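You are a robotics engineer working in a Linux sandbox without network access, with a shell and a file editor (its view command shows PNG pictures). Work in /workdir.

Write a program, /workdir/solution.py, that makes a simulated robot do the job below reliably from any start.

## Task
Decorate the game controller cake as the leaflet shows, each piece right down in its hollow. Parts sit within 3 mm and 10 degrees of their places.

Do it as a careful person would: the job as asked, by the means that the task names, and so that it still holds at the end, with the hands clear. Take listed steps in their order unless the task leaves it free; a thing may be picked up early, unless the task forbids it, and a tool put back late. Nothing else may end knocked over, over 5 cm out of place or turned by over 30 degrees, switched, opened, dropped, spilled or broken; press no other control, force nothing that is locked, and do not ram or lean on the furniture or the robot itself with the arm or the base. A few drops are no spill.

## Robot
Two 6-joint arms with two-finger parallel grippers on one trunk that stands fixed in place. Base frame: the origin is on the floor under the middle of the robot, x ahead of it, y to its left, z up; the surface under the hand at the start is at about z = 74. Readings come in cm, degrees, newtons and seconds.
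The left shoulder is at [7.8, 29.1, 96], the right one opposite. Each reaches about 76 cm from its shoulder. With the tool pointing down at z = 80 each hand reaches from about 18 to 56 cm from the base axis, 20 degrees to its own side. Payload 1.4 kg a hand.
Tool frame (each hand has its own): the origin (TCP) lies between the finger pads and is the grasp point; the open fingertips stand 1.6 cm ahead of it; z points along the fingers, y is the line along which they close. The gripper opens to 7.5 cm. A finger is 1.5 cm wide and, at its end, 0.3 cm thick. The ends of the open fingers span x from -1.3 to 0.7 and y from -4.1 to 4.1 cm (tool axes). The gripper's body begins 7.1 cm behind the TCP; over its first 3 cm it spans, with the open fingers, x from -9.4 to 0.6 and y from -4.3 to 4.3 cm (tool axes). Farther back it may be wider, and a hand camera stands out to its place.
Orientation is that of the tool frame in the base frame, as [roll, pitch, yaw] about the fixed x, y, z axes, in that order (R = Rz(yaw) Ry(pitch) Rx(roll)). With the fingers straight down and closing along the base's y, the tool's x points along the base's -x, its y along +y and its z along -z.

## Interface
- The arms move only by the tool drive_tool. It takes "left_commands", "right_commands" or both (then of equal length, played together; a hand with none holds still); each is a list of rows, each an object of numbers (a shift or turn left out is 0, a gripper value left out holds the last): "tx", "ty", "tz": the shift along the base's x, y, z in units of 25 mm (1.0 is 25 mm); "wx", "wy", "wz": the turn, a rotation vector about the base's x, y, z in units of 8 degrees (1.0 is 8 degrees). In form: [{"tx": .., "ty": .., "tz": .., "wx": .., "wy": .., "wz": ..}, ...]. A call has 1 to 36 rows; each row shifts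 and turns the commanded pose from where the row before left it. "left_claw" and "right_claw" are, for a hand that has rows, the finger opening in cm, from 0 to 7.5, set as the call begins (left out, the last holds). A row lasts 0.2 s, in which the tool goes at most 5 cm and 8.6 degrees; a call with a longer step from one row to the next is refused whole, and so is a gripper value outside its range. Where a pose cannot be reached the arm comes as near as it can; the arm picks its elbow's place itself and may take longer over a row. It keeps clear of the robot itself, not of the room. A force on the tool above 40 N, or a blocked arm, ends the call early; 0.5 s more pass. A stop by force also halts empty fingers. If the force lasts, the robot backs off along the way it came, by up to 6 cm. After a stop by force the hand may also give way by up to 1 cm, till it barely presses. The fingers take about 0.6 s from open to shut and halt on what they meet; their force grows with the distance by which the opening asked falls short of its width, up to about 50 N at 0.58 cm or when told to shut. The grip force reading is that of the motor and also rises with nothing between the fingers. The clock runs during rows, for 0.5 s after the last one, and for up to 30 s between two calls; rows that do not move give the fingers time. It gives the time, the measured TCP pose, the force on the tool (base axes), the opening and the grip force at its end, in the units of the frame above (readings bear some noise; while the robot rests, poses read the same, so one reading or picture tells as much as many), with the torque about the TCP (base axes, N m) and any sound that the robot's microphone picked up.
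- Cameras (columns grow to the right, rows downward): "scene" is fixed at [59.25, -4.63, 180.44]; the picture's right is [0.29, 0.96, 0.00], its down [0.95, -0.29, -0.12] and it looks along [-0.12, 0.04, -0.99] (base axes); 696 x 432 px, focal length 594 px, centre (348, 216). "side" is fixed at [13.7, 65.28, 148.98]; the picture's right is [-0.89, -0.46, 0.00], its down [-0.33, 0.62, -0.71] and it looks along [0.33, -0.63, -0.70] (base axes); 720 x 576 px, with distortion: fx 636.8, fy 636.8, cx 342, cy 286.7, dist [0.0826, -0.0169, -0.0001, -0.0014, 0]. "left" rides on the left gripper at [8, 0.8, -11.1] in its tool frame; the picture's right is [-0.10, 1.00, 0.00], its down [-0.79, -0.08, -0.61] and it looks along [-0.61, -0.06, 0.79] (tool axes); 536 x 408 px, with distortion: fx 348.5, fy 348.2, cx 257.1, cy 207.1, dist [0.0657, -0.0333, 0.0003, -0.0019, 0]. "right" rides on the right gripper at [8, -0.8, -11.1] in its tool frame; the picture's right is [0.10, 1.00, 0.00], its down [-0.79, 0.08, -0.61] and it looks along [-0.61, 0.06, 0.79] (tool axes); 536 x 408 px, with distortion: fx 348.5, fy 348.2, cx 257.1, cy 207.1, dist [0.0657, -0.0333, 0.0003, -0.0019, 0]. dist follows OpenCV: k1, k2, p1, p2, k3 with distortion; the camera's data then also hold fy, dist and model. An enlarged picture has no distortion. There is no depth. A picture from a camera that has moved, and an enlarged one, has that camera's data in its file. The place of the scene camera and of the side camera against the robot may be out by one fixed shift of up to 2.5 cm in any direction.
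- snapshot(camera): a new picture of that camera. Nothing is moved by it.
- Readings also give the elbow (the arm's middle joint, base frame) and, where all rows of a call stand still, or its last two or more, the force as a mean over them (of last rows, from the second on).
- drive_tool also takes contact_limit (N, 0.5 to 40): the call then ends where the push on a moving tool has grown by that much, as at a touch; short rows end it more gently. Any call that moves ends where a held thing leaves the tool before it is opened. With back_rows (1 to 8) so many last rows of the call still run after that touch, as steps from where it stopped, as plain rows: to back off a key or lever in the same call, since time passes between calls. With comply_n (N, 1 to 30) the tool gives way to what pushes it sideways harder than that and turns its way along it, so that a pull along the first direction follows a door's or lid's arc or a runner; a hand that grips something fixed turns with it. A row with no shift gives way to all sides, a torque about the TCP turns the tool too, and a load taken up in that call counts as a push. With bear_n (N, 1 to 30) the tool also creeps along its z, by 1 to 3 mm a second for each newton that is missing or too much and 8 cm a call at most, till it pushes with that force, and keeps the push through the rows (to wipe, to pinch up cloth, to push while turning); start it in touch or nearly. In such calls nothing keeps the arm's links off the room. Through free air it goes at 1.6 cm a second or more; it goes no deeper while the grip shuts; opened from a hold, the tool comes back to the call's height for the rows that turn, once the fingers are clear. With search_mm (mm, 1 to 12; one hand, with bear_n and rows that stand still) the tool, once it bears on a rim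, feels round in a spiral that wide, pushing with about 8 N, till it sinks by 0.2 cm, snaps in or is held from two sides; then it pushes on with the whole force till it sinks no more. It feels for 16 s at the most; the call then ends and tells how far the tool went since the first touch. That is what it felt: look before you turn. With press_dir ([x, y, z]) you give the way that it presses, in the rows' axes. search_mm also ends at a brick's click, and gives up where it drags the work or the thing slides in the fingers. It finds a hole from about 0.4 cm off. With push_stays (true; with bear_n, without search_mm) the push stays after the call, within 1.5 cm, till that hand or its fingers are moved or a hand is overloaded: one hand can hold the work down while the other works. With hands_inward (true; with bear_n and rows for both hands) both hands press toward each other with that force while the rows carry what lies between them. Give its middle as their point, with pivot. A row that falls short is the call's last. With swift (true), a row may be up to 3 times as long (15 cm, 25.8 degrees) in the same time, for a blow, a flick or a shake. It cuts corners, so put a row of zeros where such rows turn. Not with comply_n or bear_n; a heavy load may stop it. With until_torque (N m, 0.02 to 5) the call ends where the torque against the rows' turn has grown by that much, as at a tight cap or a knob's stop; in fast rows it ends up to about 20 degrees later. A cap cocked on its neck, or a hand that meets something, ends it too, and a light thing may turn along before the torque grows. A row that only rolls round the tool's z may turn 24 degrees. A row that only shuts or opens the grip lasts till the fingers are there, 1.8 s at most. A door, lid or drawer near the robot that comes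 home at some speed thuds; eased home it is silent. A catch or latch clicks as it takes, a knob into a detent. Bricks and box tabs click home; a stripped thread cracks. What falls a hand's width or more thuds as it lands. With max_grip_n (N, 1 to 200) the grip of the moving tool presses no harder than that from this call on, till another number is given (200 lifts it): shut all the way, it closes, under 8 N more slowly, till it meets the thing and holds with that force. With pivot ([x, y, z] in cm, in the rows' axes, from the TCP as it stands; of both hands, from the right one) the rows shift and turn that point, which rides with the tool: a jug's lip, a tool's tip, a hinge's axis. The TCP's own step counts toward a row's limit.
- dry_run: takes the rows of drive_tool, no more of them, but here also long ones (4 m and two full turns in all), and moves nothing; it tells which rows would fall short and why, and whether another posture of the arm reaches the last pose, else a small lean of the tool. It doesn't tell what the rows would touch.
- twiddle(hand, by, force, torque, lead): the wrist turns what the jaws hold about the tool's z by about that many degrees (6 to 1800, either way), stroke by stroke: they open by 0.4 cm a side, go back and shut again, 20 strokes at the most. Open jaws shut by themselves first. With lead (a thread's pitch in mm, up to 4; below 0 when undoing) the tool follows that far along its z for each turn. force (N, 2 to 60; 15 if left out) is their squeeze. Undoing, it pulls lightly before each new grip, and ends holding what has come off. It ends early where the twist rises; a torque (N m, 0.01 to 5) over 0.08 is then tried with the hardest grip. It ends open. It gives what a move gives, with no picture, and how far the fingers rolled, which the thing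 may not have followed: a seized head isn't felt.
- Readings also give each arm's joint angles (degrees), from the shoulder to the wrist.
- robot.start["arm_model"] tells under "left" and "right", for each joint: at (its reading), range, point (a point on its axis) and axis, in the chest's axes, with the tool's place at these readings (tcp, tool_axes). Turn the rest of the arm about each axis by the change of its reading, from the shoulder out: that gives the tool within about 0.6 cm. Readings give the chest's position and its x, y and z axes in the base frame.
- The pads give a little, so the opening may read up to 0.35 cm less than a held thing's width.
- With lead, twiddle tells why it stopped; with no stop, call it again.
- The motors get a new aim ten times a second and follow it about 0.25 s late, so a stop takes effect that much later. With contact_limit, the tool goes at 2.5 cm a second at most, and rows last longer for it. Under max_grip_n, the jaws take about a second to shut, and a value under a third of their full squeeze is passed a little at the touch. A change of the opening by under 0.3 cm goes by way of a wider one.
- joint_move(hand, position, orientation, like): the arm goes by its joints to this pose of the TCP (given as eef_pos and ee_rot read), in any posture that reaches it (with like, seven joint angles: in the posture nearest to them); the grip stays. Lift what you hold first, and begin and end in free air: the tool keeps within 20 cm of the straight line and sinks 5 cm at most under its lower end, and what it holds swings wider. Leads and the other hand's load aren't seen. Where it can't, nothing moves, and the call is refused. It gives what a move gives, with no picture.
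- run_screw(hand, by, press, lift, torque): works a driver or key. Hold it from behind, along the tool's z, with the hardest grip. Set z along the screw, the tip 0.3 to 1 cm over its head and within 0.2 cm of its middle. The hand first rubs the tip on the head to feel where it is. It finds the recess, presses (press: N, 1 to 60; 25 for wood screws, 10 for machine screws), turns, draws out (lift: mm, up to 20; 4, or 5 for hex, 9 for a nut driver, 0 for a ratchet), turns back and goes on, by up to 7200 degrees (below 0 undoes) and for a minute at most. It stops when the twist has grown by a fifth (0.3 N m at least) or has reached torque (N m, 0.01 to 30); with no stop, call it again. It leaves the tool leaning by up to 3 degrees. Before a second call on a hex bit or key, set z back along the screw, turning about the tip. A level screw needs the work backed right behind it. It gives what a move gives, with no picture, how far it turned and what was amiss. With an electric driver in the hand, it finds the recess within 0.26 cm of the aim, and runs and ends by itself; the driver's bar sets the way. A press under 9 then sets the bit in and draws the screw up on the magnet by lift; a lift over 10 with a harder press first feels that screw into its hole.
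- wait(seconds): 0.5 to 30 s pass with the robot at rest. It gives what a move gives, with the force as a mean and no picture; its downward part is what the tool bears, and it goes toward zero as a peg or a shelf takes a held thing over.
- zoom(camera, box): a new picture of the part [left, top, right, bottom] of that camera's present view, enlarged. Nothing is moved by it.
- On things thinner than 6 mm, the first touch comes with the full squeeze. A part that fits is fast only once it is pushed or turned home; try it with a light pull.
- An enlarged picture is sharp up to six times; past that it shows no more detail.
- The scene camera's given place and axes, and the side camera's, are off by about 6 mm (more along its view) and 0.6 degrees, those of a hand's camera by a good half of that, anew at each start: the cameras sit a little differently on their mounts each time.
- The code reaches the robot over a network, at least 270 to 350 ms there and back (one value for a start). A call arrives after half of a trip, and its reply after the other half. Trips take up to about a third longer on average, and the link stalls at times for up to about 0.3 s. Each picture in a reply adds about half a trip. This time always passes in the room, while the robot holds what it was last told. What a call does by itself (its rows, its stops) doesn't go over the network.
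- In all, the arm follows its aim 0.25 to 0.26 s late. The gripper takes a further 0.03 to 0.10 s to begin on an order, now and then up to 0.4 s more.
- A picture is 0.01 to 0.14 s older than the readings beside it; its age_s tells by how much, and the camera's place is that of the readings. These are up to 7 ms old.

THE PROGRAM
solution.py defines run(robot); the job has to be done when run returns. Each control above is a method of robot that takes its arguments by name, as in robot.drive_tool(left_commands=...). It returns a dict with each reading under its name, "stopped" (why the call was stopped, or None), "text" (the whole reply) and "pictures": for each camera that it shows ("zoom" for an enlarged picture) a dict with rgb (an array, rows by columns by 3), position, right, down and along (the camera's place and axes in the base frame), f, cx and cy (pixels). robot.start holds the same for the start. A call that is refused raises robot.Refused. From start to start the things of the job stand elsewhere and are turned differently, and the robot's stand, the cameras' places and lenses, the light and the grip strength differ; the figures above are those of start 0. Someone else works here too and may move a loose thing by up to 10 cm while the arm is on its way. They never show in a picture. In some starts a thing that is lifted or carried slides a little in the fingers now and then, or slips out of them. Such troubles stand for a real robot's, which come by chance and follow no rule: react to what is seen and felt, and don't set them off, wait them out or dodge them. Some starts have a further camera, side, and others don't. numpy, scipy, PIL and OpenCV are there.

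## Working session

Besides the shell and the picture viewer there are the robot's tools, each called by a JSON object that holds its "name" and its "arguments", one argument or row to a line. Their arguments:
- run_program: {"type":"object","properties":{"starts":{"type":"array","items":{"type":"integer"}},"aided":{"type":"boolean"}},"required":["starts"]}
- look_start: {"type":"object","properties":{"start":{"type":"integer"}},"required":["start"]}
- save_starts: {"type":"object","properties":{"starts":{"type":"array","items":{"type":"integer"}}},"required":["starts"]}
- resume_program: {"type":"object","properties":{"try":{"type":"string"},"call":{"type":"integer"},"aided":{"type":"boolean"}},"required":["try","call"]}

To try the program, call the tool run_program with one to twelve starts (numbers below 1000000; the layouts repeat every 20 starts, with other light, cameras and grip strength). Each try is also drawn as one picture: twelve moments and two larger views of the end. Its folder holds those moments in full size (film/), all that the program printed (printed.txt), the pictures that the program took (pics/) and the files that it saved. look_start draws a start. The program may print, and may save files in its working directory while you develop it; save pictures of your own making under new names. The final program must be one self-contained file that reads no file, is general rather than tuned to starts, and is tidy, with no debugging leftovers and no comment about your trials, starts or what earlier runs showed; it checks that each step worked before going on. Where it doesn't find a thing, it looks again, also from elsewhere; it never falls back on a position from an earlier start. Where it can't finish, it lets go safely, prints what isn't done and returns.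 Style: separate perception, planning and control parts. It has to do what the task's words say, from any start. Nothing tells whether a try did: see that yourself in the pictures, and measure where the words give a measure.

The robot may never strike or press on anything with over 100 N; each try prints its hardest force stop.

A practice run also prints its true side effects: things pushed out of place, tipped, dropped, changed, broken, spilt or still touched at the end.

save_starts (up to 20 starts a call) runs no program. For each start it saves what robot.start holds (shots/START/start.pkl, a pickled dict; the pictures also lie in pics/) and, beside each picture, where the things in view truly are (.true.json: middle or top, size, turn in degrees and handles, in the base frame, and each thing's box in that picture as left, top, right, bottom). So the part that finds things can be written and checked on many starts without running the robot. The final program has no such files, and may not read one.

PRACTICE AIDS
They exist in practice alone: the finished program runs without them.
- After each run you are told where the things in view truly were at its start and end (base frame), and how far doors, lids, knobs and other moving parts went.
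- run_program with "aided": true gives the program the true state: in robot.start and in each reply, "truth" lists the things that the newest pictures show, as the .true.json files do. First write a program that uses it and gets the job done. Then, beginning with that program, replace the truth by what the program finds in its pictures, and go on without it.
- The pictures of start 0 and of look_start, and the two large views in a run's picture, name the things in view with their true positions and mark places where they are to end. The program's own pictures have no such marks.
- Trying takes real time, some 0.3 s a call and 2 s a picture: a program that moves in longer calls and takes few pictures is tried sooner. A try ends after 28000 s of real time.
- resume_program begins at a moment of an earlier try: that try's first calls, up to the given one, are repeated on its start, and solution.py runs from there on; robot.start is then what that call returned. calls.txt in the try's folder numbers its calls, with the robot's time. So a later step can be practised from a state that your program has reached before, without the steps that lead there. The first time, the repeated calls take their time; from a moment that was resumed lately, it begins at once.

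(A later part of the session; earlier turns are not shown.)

```bash
cd /workdir; ls; cat /tmp/chain1.txt | tail -60; ps aux | grep t44 | head; wc -l src/*.py solution.py
```

```text
__pycache__
bexp.sh
build.sh
data
dev.py
ed.py
exp
lay.py
mont.py
mv.py
mv2.py
mv3.py
mv4.py
mv5.py
mv6.py
pics
plot.py
runs
shots
solution.py
src
start0
t1.py
t10.py
t11.py
t12.py
t13.py
t14.py
t15.py
t16.py
t17.py
t18.py
t19.py
t2.py
t20.py
t21.py
t22.py
t23.py
t24.py
t25.py
t26.py
t27.py
t28.py
t29.py
t3.py
t30.py
t31.py
t32.py
t33.py
t34.py
t35.py
t36.py
t37.py
t38.py
t39.py
t4.py
t40.py
t41.py
t42.py
t43.py
t44.py
t5.py
t6.py
t7.py
t8.py
t9.py
tr.py
v0.py
view
2 024_start51 [1, 1, 1, 2, 1, 1, 2, 1, 1]
3 024_start48 [1, 1, 1, 1, 2, 1, 1, 1, 1]
4 024_start46 [1, 1, 1, 1, 1, 2, 1, 1, 1]
5 024_start45 [1, 1, 3, 1, 1, 1, 1, 1, 1]
6 023_start44 [1, 1, 2, 1, 1, 1, 1, 1, 1]
7 024_start54 [1, 1, 1, 1, 1, 1, 1, 1, 1]
8 024_start46 [1, 2, 1, 1, 1, 1, 1, 2, 1]
agent    13311  0.0  0.0   4320  2656 ?        S    01:23   0:00 grep t44
   158 src/a_geometry.py
   181 src/b_models.py
   362 src/c_vision.py
   122 src/d_calibration.py
   427 src/e_scene.py
   351 src/g_planning.py
   216 src/h_control.py
   456 src/i_job.py
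  2376 solution.py
  4649 total
```

```bash
cd /workdir; cat build.sh; cat exp/devtail.py; cat src/i_job.py
```

```text
#!/bin/bash
# build.sh [final|verbose] [extra file]
cd /workdir
if [ "$1" = final ]; then cat src/[a-z]_*.py > solution.py
else (echo "import os; os.environ['OMP_NUM_THREADS']=os.environ['OPENBLAS_NUM_THREADS']='1'"; cat src/[a-z]_*.py; [ "$1" = verbose ] && echo "VERBOSE=True" || echo "VERBOSE=False"; [ -n "$2" ] && cat $2; cat exp/devtail.py) > solution.py; fi
python -m py_compile solution.py && wc -l solution.py

# ---------------- dev instrumentation ----------------
import pickle, time, traceback, functools, sys
np.set_printoptions(precision=2,suppress=True,linewidth=200)
SIM=[0]; EVENTS=[]; COUNT=[0]; MOVES=[]; JOB=[None]; T0=time.time(); CALLS=[0]; LAST=[None]; TRUTH={}; LOG=open('log.txt','w')
def snap_scene(sc): return dict(cake=sc.cake.copy(),pieces=[(p.name,p.pose.copy(),p.sure) for p in sc.pieces],filled={HOLLOWS.index(h):sc.pieces.index(p) for h,p in sc.filled.items()})
def vinfo(v): return dict(n=v.n,pose=v.pose.copy(),tool=v.tool.copy(),focal=v.focal,centre=v.centre,opening=v.opening,tint=v.tint,other=v.other_arm,posture=v.posture,side=v.side)
def sinfo(s): return dict(view=vinfo(s.view),hidden=np.packbits(s.hidden),doubt=s.doubt,depth_doubt=s.depth_doubt,floor=s.floor)
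_print=print
def P(*a): _print(f'[{COUNT[0]}|{CALLS[0]}]',*a,file=LOG,flush=True)
def print(*a):
    P('!!!',*a); ex=sys.exc_info()[1]
    if ex is not None and not isinstance(ex,Setback): traceback.print_exc(file=LOG); _print('EXC',end=' ')
    _print(f'[{COUNT[0]}]',*[str(x)[:90] for x in a],flush=True)
def wrap(owner,name,after=None,before=None):
    f=getattr(owner,name) if owner else globals()[name]
    def g(*a,**k):
        c=before(*a,**k) if before else None
        r=f(*a,**k)
        if after: after(r,c,*a,**k)
        return r
    setattr(owner,name,g) if owner else globals().__setitem__(name,g)
def caller(n=3): return sys._getframe(n).f_code.co_name
def a_call(r,c,arm,control,**k):
    if control=='dry_run':
        if 'fall short' in r['text']: P('DRY',arm.side,r['text'][:200])
        return
    CALLS[0]+=1; LAST[0]=r; SIM[0]=r.get('time',SIM[0])
    if 'out of reach' in r['text']: P('SHORT',[l for l in r['text'].split('\n') if 'out of reach' in l])
    if r.get('stopped'): P('STOPPED',r['stopped'])
    for l in r['text'].split('\n'):
        if 'sound' in l.lower() or 'thud' in l.lower(): P('SOUND',l[:150])
    if r.get('truth') and control=='zoom': TRUTH[COUNT[0]+1]=r['truth']
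wrap(Arm,'call',a_call)
wrap(Arm,'swing',lambda r,c,arm,corners:P('resync',arm.side,not arm.adrift) if c else None,lambda arm,corners:arm.adrift)
def a_look(v,c,arm,*a,**k): COUNT[0]+=1; v.n=COUNT[0]; v.side=arm.side; EVENTS.append(('look',vinfo(v)))
wrap(Arm,'look',a_look)
wrap(Arm,'follow',lambda r,c,arm,corners,*a,**k: MOVES.append(dict(side=arm.side,start=c[0],corners=np.array(corners),end=arm.angles,sag=c[1],band=arm.band(corners[-1])-arm.widening+c[2],adrift=arm.adrift,n=COUNT[0],by=caller(),force=LAST[0].get(arm.side+'_wrist_force'))),lambda arm,*a,**k:(arm.angles,arm.sag.copy(),arm.widening.copy()))
def dsc(f): return f"{f.place[:3,3]} tilt {angle_between(f.place[:3,2],EZ)/DEG:.0f} s{np.round(f.supports,2)}"
DOME=[]
wrap(None,'dome_evidence',lambda r,c,*a:DOME.append(r))
def a_loc(r,c,scene,thing,views,near,reach):
    f,clear=r
    P('locate',thing.name,dsc(f),'clear' if clear else 'UNCLEAR','el',[int(np.arcsin(-unit(near-v.pose[:3,3])[2])/DEG) for v in views],np.round(DOME,1) if DOME else ''); EVENTS.append(('locate',dict(name=thing.name,views=[vinfo(v) for v in views],near=near,reach=reach,place=f.place,scene=snap_scene(scene),index=scene.pieces.index(thing) if thing in scene.pieces else None)))
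wrap(None,'locate',a_loc,lambda *a:DOME.clear())
def domes(thing,f,sights): return np.round([dome_evidence(s,shifted(f.place,d)) for s,d in zip(sights,f.drifts)],1) if thing.shape is BUTTON else ''
def a_refit(f,c,thing,start,sights,firm,reach,axis):
    d=difference(f.place,start); P(' ',caller(),d[:3],np.round(d[3:]/DEG,1),'s',np.round(f.supports,2),f.seen,domes(thing,f,sights)); EVENTS.append(('refit',dict(name=thing.name,start=start,sights=[sinfo(s) for s in sights],firm=firm,reach=reach,axis=axis,place=f.place,drifts=f.drifts,by=caller())))
wrap(None,'refit',a_refit)
FC=[]
def a_fc(r,c,view,start,hidden,firm,reach,seated=()):
    if caller()=='set_right': FC.append((r[0],hidden))
wrap(None,'fit_cake',a_fc)
def a_anchor(v,c,an,view):
    EVENTS.append(('anchor',dict(raw=c[0],view=vinfo(view),move=c[1],doubt=c[2],after=an.move,hidden=np.packbits(FC[0][1]),scene=snap_scene(an.scene))))
    cake=an.scene.cake; d=difference(an.move@cake,c[1]@cake)[:3]
    if FC[0][0].support<.7 or FC[0][0].seen<40 or an.doubt>.01 or VERBOSE: P('    rims',view.side,d,' '.join(f'{f.support:.2f}/{f.seen}' for f,_ in FC),'doubt %.2f'%an.doubt)
wrap(Anchor,'set_right',a_anchor,lambda an,view:(FC.clear(),(vinfo(view),an.move.copy(),an.doubt))[1])
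def a_meas(cake,c,job,arm,hollow,anchors):
    R=inverse(cake)@arm.tool@arm.hold; P('    over seat',R[:3,3]-hollow.seat()[:3,3],'tilt %.1f'%(np.arccos(min(1,abs(R[2,2])))/DEG),'yaw %.1f'%(wrapped(4*np.arctan2(R[1,0],R[0,0]))/4/DEG))
wrap(Decorator,'measure',a_meas)
def resid(arm,goal,frame,tol,loose=(SHOULDER,)):
    q=arm.angles+(arm.correction(goal,frame,tol,loose)*np.eye(6)[SHOULDER] if loose else 0); return difference(goal,arm.body.tool(q)@frame)[:3]
RIM=[None]
wrap(Arm,'trim',lambda r,c,arm,tool,tol:P('    trim',c,'->',difference(tool,arm.tool)[:3]),lambda arm,tool,tol:difference(tool,arm.tool)[:3])
wrap(Arm,'line_up',lambda r,c,arm,goal,frame,tol:(P('    line_up',c,'->',resid(arm,goal,frame,tol),r),RIM.__setitem__(0,(shifted(goal,.1*EZ),frame))),resid)
wrap(Arm,'dip',lambda r,c,arm,depth:P('  dip %.2f'%depth,'sunk',difference(RIM[0][0],arm.tool@RIM[0][1])[:3],'F',LAST[0].get(arm.side+'_wrist_force')))
wrap(Decorator,'try_entering',lambda r,c,job,arm,*a:P('  ENTERED' if r else '  MISSED',difference(RIM[0][0],arm.tool@RIM[0][1])[:3]))
wrap(Arm,'slide',lambda r,c,arm,tool,*a,**k:P('  pressed',difference(tool,arm.tool)[:3]) if caller()=='put_down' and a else None)
wrap(Arm,'shut',lambda r,c,arm:P('  shut',arm.side,arm.opening,'lean %.0f'%(np.arcsin(-arm.tool[2,0])/DEG),'tips %.2f'%JOB[0].tips(arm)))
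Decorator.tips=lambda job,arm:(lambda p:(p[:,2]-job.scene.ground()[cells(p)]).min())(carry(arm.tool,gripper_points(arm.opening,4)))
wrap(Handling,'choose_destination',lambda r,c,h,arm,m:P('dest',r[1][:3,3],'tilt %.0f'%(angle_between(r[1][:3,2],EZ)/DEG),'IN' if r[2] else 'LAYOVER','bend %.0f'%((r[0][2]-arm.kinematics.crank)/DEG),'lean %.0f'%(np.arcsin(-arm.body.tool(r[0])[2,0])/DEG)))
_ft=fit_thing
def fit_thing(thing,start,sights,firm,reach=.4,prior=None,drifts=None):
    f=_ft(thing,start,sights,firm,reach,prior,drifts)
    if sys._getframe(1).f_code.co_name=='seated_pose':
        d=difference(f.place,start); P('seated?',thing.name,d[:3],np.round(d[3:]/DEG,1),np.round(f.supports,2),f.seen,domes(thing,f,sights)); EVENTS.append(('refit',dict(name=thing.name,start=start,sights=[sinfo(s) for s in sights],firm=firm,reach=reach,axis=EZ,place=f.place,drifts=f.drifts,by='seated')))
    return f
wrap(Decorator,'__init__',lambda r,c,job,robot:JOB.__setitem__(0,job))
def b_fill(job,h):
    if h not in job.scene.filled: P('=====',h.piece,'t %.0f cpu %.0f sim %.0f'%(time.time()-T0,time.process_time(),SIM[0])); dump()
wrap(Decorator,'fill',None,b_fill)
wrap(Lookout,'search',lambda r,c,job,name,near,looks:P('search ->',r and r.pose[:3,3]),lambda job,name,near,looks:P('SEARCH',name,near))
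wrap(Lookout,'follow_cake',lambda r,c,job:P('FOLLOW CAKE',difference(job.scene.cake,c)),lambda job:job.scene.cake.copy())
wrap(Lookout,'face',lambda r,c,job,arm,*a:None if r else P('NO VIEW',arm.side))
wrap(Body,'fit_mount',lambda r,c,body,view:P('mount %.2f'%r))
def a_survey(views,c,job):
    sc=job.scene; P('cake',sc.cake[:3,3],'%.1f'%np.degrees(np.arctan2(sc.cake[1,0],sc.cake[0,0])),len(sc.boards),len(sc.holders))
    EVENTS.append(('scene',dict(cake=sc.cake,boards=[b.pose for b in sc.boards],holders=[b.pose for b in sc.holders],open=np.packbits(sc.open),bounds=np.float16(sc.bounds-sc.table),views=[vinfo(v) for v in views],
      bodies={a.side:(a.body.mount,a.body.tint,a.body.errors) for a in job.arms})))
wrap(Lookout,'survey',a_survey)
def dump():
    st={k:(v if k!='pictures' else {c:{a:b for a,b in p.items() if a!='rgb'} for c,p in v.items()}) for k,v in JOB[0].arms[0].robot.start.items()}
    pickle.dump(dict(events=EVENTS,moves=MOVES,start=st,truth=TRUTH),open('ev.pkl','wb'))
_run=run
def run(robot):
    cv2.setNumThreads(1)
    try: _run(robot)
    except Exception: traceback.print_exc(file=sys.stdout); traceback.print_exc(file=LOG)
    finally:
        P('end t %.0f cpu %.0f'%(time.time()-T0,time.process_time())); dump(); LOG.close()

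# =====================================================================================================================
# The job: looking round, then picking, regrasping and setting in piece by piece, with a check after each step.
# =====================================================================================================================

# Poses of each hand for a look round, and for another: distance and bearing from its base, height, lean and heading.
SURVEYS = (((25, 8, 25, 5, 8), (33, 4, 29, 15, 4), (37, -32, 28, 15, -15), (29, -42, 25, 5, -15)),
           ((42, -10, 30, 30, -10), (42, -30, 30, 30, -30), (22, -20, 26, 0, -20)))
ENTERED = 0.28  # how far under the rim a piece has to be for being in its hollow
MISHAPS = (Setback, ValueError, cv2.error)  # a fit to a bad picture may fail in its arithmetic


class Lookout:
    """Moves the arms about and keeps the scene up to date with their cameras."""

    def __init__(self, robot):
        self.arms = left, right = Arm(robot, "left"), Arm(robot, "right")
        left.other, right.other = right, left
        self.scene = None

    def rise(self, arm, planner, step=1.2):
        path = planner.ascent(arm, arm.angles)
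        if len(path) > 1:
            arm.follow(path[:0:-3][::-1], step)

    def way(self, arm, goals, planner):
        """Corners of a way that is clear and that the robot allows, to the first goal that has one; None if none has."""
        ways = (corners for goal in goals for corners in itertools.islice(planner.routes(arm, goal), 6))
        return next(filter(arm.can_follow, ways), None)

    def travel(self, arm, goals, planner):
        """Takes the arm to the first of the goals that it can get to, if need be by parking the other. Tells whether it did."""
        self.rise(arm, planner)
        corners = self.way(arm, goals, planner)
        if corners is None and not arm.other.piece:
            self.park(arm.other)
            corners = self.way(arm, goals, planner)
        if corners is not None:
            arm.swing(corners)
        return corners is not None

    def park(self, arm):
        if np.abs(arm.angles - arm.home).max() > 3 * DEG:
            planner = Planner(self.scene, arm.piece)
            self.rise(arm, planner)
            corners = self.way(arm, [arm.home], planner)
            arm.swing([arm.kinematics.limited(raised(arm.angles, 10)), arm.home] if corners is None else corners)

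    def make_room(self, arm, angles, gap):
        """Parks the other arm if it is idle and would be nearer than this to the arm at these angles."""
        if not arm.other.piece and gap_between(balls(arm.body, angles), balls(arm.other.body, arm.other.angles)) < gap:
            self.park(arm.other)

    def face(self, arm, planner, target, radius, cost, others=None):
        """Brings an empty hand's camera to a good place for seeing the target. Tells whether it did.

        `others` are the angles that the other arm is going to have, if it is at work.
        """
        if arm.opening < 7:
            self.rise(arm, planner)
            arm.spread(OPEN)
        goals = planner.viewpoints(arm, target, radius, cost, arm.other.home if others is None else others)
        if not len(goals):
            return False
        self.make_room(arm, goals[0], 12)
        return np.abs(goals[0] - arm.angles).max() < 2 * DEG or self.travel(arm, goals[:6], planner)

    def peer(self, planner, target, radius, cost, span, far=False):
        """A view of the target by the nearer, or the farther, of the empty hands that can get to one."""
        for arm in sorted(self.arms, key=lambda arm: np.linalg.norm(target - arm.kinematics.base), reverse=far):
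            if not arm.piece and self.face(arm, planner, target, radius, cost):
                return arm.look(target, span)
        raise Setback("neither hand can get a view")

    def survey(self):
        """Looks over the table with both hands, and calibrates them on the cake. Returns the views."""
        views = []
        for arm in self.arms:
            arm.spread(OPEN)
            arm.swing([arm.home])
        for stances in SURVEYS:
            views += [view for arm in self.arms for view in self.look_round(arm, stances)]
            cake = self.calibrate(views, None)
            if cake is not None:
                break
        else:
            raise Setback("the cake is not to be seen")
        self.scene = Scene(cake, views)
        planner = Planner(self.scene)
        for arm in self.arms:
            toward = unit((cake[:3, 3] - arm.kinematics.base) * [1, 1, 0])
            for heading, elevation in ((-65, 35), (-25, 62), (0, 30), (25, 55), (65, 35)):
                direction = about(2, heading * DEG) @ toward - np.tan(elevation * DEG) * EZ
                if self.face(arm, planner, cake[:3, 3], 3, looking_along(direction, 30)):
                    views.append(arm.look(cake[:3, 3], 27))
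            self.park(arm)
        self.scene = Scene(self.calibrate(views, cake), views)
        return views

    def look_round(self, arm, stances):
        """Views from these stances. The camera is set right by the table's colour and the own fingers on the way."""
        views = []
        for stance in stances:
            arm.swing([arm.stance(*stance)])
            views.append(arm.look())
            if arm.body.mount is arm.body.given_mount:
                arm.body.tint = views[-1].wood_tint()
                arm.body.fit_mount(arm.look(carry(arm.tool, [-EX])[0], 8.5))
        arm.swing([arm.home])
        return views

    def calibrate(self, views, cake):
        """Calibrates the arms on the cake, which is near the given pose if there is one. Returns its pose, if known."""
        bodies = [arm.body for arm in self.arms]
        for _ in range(3 if cake is None else 2):
            for view in views:
                view.update()
            found = [find_cake(view, TABLE_LEVEL + CAKE_HEIGHT, view.covered) if cake is None else
                     fit_cake(view, cake, view.covered, firmness(1, 1.5 * DEG), 2) for view in views]
            found = [(view, fit, information) for view, (fit, information) in zip(views, found) if fit.support > 0.55 and fit.seen > 60]
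            if not found:
< truncated lines 229-281 >
        missing = []
        for piece in sorted(scene.pieces, key=lambda piece: -piece.pose[1, 3]):
            if not self.confirm(piece):
                missing.append(piece)
        for piece in missing:
            self.search(piece.name, piece.pose[:3, 3], 12 if piece.name in wanted else 2)

    def confirm(self, piece):
        """Tells whether a close look finds the piece, and strikes it from the scene if not."""
        try:
            self.examine(piece)
        except MISHAPS as mishap:
            print(f"{piece.name}: {mishap}")
        if not piece.sure:
            self.scene.pieces.remove(piece)
        return piece.sure

    def search(self, name, near, looks):
        """Looks round for a piece, first near a place and then wherever it hasn't looked yet. Returns it, if found."""
        scene, tried = self.scene, []
        reach = np.min([np.linalg.norm(PLAN - arm.kinematics.base[:2], axis=-1) for arm in self.arms], 0)
        unseen = np.float32(scene.open & (reach < 68) & (PLAN[..., 0] > 20))
        unseen *= 0.05 + np.exp(-(np.linalg.norm(PLAN - near[:2], axis=-1) / 12) ** 2)
        for number in range(looks):
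            ground = scene.ground()
            index = np.unravel_index(np.argmax(blurred(unseen, 3 / CELL) * scene.open), unseen.shape)
            target = np.r_[PLAN[index], ground[index] + 1]
            unseen *= np.where(np.linalg.norm(PLAN - target[:2], axis=-1) < 5, 0.3, 1)
            try:
                view = self.peer(Planner(scene), target, 1, looking_along(-EZ, 32), 30, number % 3 == 2)
            except Setback:
                continue
            unseen *= np.where(scene.overlooked(view), 0.03, 1)
            for place, _ in sorted(scene.spot(view, name), key=lambda spot: -spot[1])[:3]:
                if all(np.linalg.norm(place - other) > 2 for other in tried[-6:]):
                    tried.append(place)
                    scene.pieces.append(Thing(name, *PIECES[name], pose(position=place)))
                    if self.confirm(scene.pieces[-1]):
                        return scene.pieces[-1]
        return None


class Decorator(Lookout):
    """Takes the pieces to their hollows."""

    def __init__(self, robot):
        super().__init__(robot)
        self.tried, self.misfits = [], 0  # stances used for the present hollow; insertions tried with the present hold

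    def spare(self, hollow):
        """A piece for the hollow, seen closely; None if none is to be found."""
        seat = (self.scene.cake @ hollow.seat())[:3, 3]
        loose = [piece for piece in self.scene.pieces if piece.name == hollow.piece and piece not in self.scene.filled.values()]
        loose.sort(key=lambda piece: (piece.sure, np.linalg.norm(piece.pose[:3, 3] - seat)))
        if loose and (loose[0].sure or self.confirm(loose[0])):
            return loose[0]
        return self.search(hollow.piece, loose[0].pose[:3, 3] if loose else seat, 14) or (loose[1:] or [None])[0]

    def approach(self, arm, angles, planner):
        """Takes the arm to where it can come straight down to these angles."""
        self.tried.append((arm, angles))
        self.make_room(arm, angles, ARM_GAP + 3)
        if not self.travel(arm, planner.ascent(arm, angles)[-1:], planner):
            self.tried += 2 * self.tried[-1:]
            raise Setback(f"there is no clear way for the {arm.side} arm")

    def pick(self, handling):
        """Picks up the piece. Returns the arm that holds it."""
        piece, choice = handling.piece, handling.choose_grasp()
        piece.sure = False
        if not choice:
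            raise Setback(f"there is no way to grasp the {piece.name}")
        arm, angles, grasp = choice
        tool, width = arm.body.tool(angles), grasp.widths[0]
        self.rise(arm, handling)
        arm.spread(width + 2 * PICK_GAP)
        self.approach(arm, angles, handling)
        for part in (0.4, 0):
            tool = self.aim_at(arm, piece, tool)
            arm.slide(shifted(tool, part * (arm.tool[2, 3] - tool[2, 3]) * EZ), free=part > 0)
        if np.linalg.norm(difference(tool, arm.tool)[:3]) > 0.7:
            self.follow_cake()
            raise Setback(f"the fingers are held up beside the {piece.name}")
        arm.trim(tool, spreads(0.1, 2.5 * DEG))
        hold = gripped(piece.shape, inverse(arm.tool) @ piece.pose)
        arm.shut()
        if not width - 0.5 < arm.opening < width + 0.3:
            arm.spread(width + 2 * PICK_GAP)
            raise Setback(f"the fingers missed the {piece.name}")
        arm.piece, arm.grasp, arm.hold, self.misfits = piece, grasp, hold, 0
        self.rise(arm, handling)
        self.check_hold(arm)
        return arm

    def aim_at(self, arm, piece, tool):
        """Looks at a piece that is about to be grasped. Returns the tool's pose for that, as it now needs to be."""
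        scene, middle = self.scene, piece.pose[:3, 3]
        view = arm.look(middle, 2 * piece.shape.radius + 4)
        sight = scene.sight(view, piece, scene.ground()[cells(middle)])
        fit = refit(piece, piece.pose, [sight], firmness([0.3, 0.3, 0.1], np.array([1, 1, 3]) * DEG), 1.0, EZ)
        if fit.seen < 0.3 * len(silhouette(view, piece.shape, piece.pose)[0]):
            return tool
        move = difference(fit.place, piece.pose)
        if fit.support < 0.45 or np.linalg.norm(move[:3]) > 1.0 or np.linalg.norm(move[3:]) > 10 * DEG:
            raise Setback(f"the {piece.name} is no longer where it was")
        tool = shifted(tool, move[:3]) if piece.shape.round else fit.place @ inverse(piece.pose) @ tool
        piece.pose = fit.place
        return tool

    def check_hold(self, arm):
        """Looks how the piece sits in the fingers."""
        view = arm.look((arm.tool @ arm.hold)[:3, 3], 2 * arm.piece.shape.radius + 2.5)
        firm = firmness([0.25, 0.08, 0.25], np.array([1.5, 5, 1.5]) * DEG, view.tool[:3, :3])
        fit = refit(arm.piece, view.tool @ arm.hold, [Sight(view, view.covered)], firm, 1.0, view.tool[:3, 1])
        if fit.support > 0.5:
            arm.hold = inverse(view.tool) @ fit.place

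    def put_down(self, arm, handling, angles, place):
        """Leaves the held piece on the table, to be grasped anew."""
        piece, tool = arm.piece, arm.body.tool(angles)
        self.approach(arm, angles, handling)
        self.check_hold(arm)
        lowest = np.r_[carry(tool, arm.load_points()), carry(tool, gripper_points(arm.opening, 4)) - 0.2 * EZ][:, 2].min()
        tool = shifted(tool, (place[2, 3] - piece.shape.drop(place[:3, :3]) - lowest) * EZ)
        arm.slide(shifted(tool, 1.5 * EZ))
        arm.slide(shifted(tool, -0.3 * EZ), 0.4, False)
        arm.ease()
        piece.pose = pose(nearest_rest(piece.shape, place[:3, :3])[0], (arm.tool @ arm.hold)[:3, 3])
        arm.spread(arm.opening + 2 * PICK_GAP + 0.1)
        self.rise(arm, handling)

    def measure(self, arm, hollow, anchors):
        """Sees with both cameras where the held piece is over the cake. Returns the cake's pose as the arm should take it."""
        scene, piece, views = self.scene, arm.piece, []
        target = carry(scene.cake, [(*hollow.place, piece.shape.size[2] / 2)])[0]
        for each in (arm, arm.other):
            piece.pose = anchors[arm].move @ arm.tool @ arm.hold
            views.append(anchors[each].set_right(each.look(target, 9 + piece.shape.size[2])))
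        if all(anchor.doubt > 0.1 for anchor in anchors.values()):
            self.follow_cake()
            raise Setback("the cake's hollows are not where they were")
        own, start = views[0], views[0].tool @ arm.hold
        covers = [own.gripper, views[1].mask(arm.parts(own.tool), 0.2)]
        sights = [Sight(view, cover | scene.hidden(view, start[:3, 3], scene.cake[2, 3], piece, False), anchors[each].doubt, 0.3)
                  for view, cover, each in zip(views, covers, (arm, arm.other))]
        fit = refit(piece, start, sights, firmness(0.4, np.array([1.5, 4, 1.5]) * DEG, own.tool[:3, :3]), 1.0, own.tool[:3, 1])
        if max(fit.supports) < 0.55:
            self.check_hold(arm)
            raise Setback(f"the {piece.name} doesn't show clearly in the fingers")
        arm.hold = inverse(own.tool) @ shifted(fit.place, fit.drifts[0])
        anchors[arm].move = fit.place @ inverse(arm.tool @ arm.hold)
        return inverse(anchors[arm].move) @ scene.cake

    def insert(self, arm, handling, angles, place):
        """Sets the held piece into its hollow while the other hand's camera watches, and lets go of it."""
        scene, hollow, piece, planned = self.scene, handling.hollow, arm.piece, arm.body.tool(angles)
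        seat = pose((inverse(scene.cake) @ place)[:3, :3], hollow.seat()[:3, 3])
        target, anchors = carry(scene.cake, [(*hollow.place, 0.4)])[0], {each: Anchor(scene) for each in self.arms}
        self.misfits += 1
        self.approach(arm, angles, handling)
        self.face(arm.other, handling, target, 0.8, looking_down(32, [target - (planned @ arm.body.mount)[:3, 3]], 75), angles)
        inward = unit((arm.kinematics.base - target) * [1, 1, 0])
        offsets = [0.02 * inward] + [0.08 * about(2, (2 * self.misfits + turns) * 140 * DEG) @ inward for turns in (-2, -1)]
        if not any(self.try_entering(arm, hollow, seat, anchors, planned, offset) for offset in offsets):
            raise Setback(f"the {piece.name} won't go into its hollow")
        piece.pose = scene.cake @ seat
        arm.spread(arm.opening + 2 * RELEASE_GAP + 0.1)
        self.rise(arm, handling, 0.5)
        views = [(anchor.set_right(each.look(piece.pose[:3, 3], 9 + piece.shape.size[2])), anchor.doubt) for each, anchor in anchors.items()]
        seated = seated_pose(scene, piece, hollow, views)
        if seated is None:
            raise Setback(f"the {piece.name} doesn't seem to sit right")
        piece.pose, piece.sure, scene.filled[hollow] = seated, True, piece

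    def try_entering(self, arm, hollow, seat, anchors, planned, offset):
        """Lines the held piece up over its hollow and lowers it. Tells whether it went in; lifts it again if not."""
        shape = arm.piece.shape
        foot = pose(position=-shape.size[2] / 2 * seat[2, :3])
        tolerances = spreads([0.04, 0.04, 0.08], np.array([1.5, 1.5, 10 if shape.round else 2.6 / shape.radius]) * DEG)
        for look in range(4):
            cake = self.measure(arm, hollow, anchors)
            rim, frame = cake @ shifted(seat, hollow.depth * EZ) @ foot, arm.hold @ foot
            tool = rim @ inverse(frame)
            room = carry(inverse(cake) @ tool, gripper_points(arm.opening, 4))[:, 2].min()
            if room < min(hollow.depth, 1) - 0.22 or np.linalg.norm(difference(tool, planned)[3:]) > 10 * DEG:
                raise Setback(f"the {arm.piece.name} sits otherwise in the fingers than was planned for")
            start = arm.tool
            moves = arm.line_up(shifted(rim, offset - 0.1 * EZ), frame, tolerances)
            if moves <= look and np.linalg.norm(difference(arm.tool, start)[:3]) < 0.8:
                break

        def sunk():
            return difference(rim, arm.tool @ frame)[2]

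        arm.dip(min(0.7, room) - sunk())
        for _ in range(2):
            if 0.12 < sunk() < min(hollow.depth, room) - 0.2:
                arm.slide(shifted(arm.tool, (sunk() - min(hollow.depth + 0.15, room)) * EZ), 0.25, False)
        arm.ease()
        if sunk() > max(ENTERED, 0.4 * hollow.depth):
            return True
        arm.dip(-HOVER - sunk())
        return False

    def advance(self, hollow):
        """Takes a piece one move nearer to the hollow. Tells whether there is a piece to go on with."""
        for arm in self.arms:
            if arm.piece:
                arm.ease()
            if arm.adrift and not arm.other.piece:
                self.park(arm.other)
        arm = next((arm for arm in self.arms if arm.piece), None)
        piece = arm.piece if arm else self.spare(hollow)
        if piece is None:
            return False
        if not arm and lies_at(piece.shape, piece.pose, self.scene.cake @ hollow.seat(), 0.35):
            self.scene.filled[hollow] = piece
            return True
        handling = Handling(self.scene, self.arms, piece, hollow, self.tried)
        arm = arm or self.pick(handling)
        angles, place, final = handling.choose_destination(arm, self.misfits < 3)
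        (self.insert if final else self.put_down)(arm, handling, angles, place)
        return True

    def fill(self, hollow):
        """Works at a hollow till its piece sits in it, or till too much has gone wrong."""
        self.tried = []
        for _ in range(16):
            try:
                if hollow in self.scene.filled or not self.advance(hollow):
                    break
            except MISHAPS as mishap:
                print(f"{hollow.piece}: {mishap}")
        self.let_go(hollow)

    def let_go(self, hollow):
        """Puts down whatever is still held."""
        for arm in self.arms * 3:
            try:
                if arm.piece:
                    handling = Handling(self.scene, self.arms, arm.piece, hollow, self.tried)
                    self.put_down(arm, handling, *handling.refuge(arm))
            except MISHAPS as mishap:
                print(f"{hollow.piece}: {mishap}")

    def inspect(self):
        """Looks at the whole cake with each hand. A hollow whose piece doesn't show right down in it counts as empty again."""
        scene, middle, views = self.scene, self.scene.cake[:3, 3], []
        for arm in self.arms:
            if self.face(arm, Planner(scene), middle, 4, looking_along(unit(middle - arm.kinematics.base) - 0.7 * EZ, 34)):
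                anchor = Anchor(scene)
                views.append((anchor.set_right(arm.look(middle, 24)), anchor.doubt))
            self.park(arm)
        for hollow, piece in list(scene.filled.items()):
            if views and seated_pose(scene, piece, hollow, views) is None:
                scene.filled.pop(hollow).sure = False

    def decorate(self):
        """Takes the leaflet's steps in their order, and within a step the hollows that are farther away first."""
        for _ in range(3):
            for step in STEPS:
                for hollow in sorted(step, key=lambda hollow: -(self.scene.cake @ hollow.seat())[0, 3]):
                    self.fill(hollow)
                if not all(hollow in self.scene.filled for hollow in step):
                    break
            else:
                self.inspect()
            if len(self.scene.filled) == len(HOLLOWS):
                return


def run(robot):
    job = Decorator(robot)
    try:
        job.take_stock(job.survey())
        job.decorate()
        for arm in job.arms:
            job.park(arm)
    except MISHAPS as mishap:
        print(f"Stopping: {mishap}")
    undone = [hollow.piece for hollow in HOLLOWS if job.scene is None or hollow not in job.scene.filled]
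    print("Not in place: " + ", ".join(undone) if undone else "All pieces are in place.")
```

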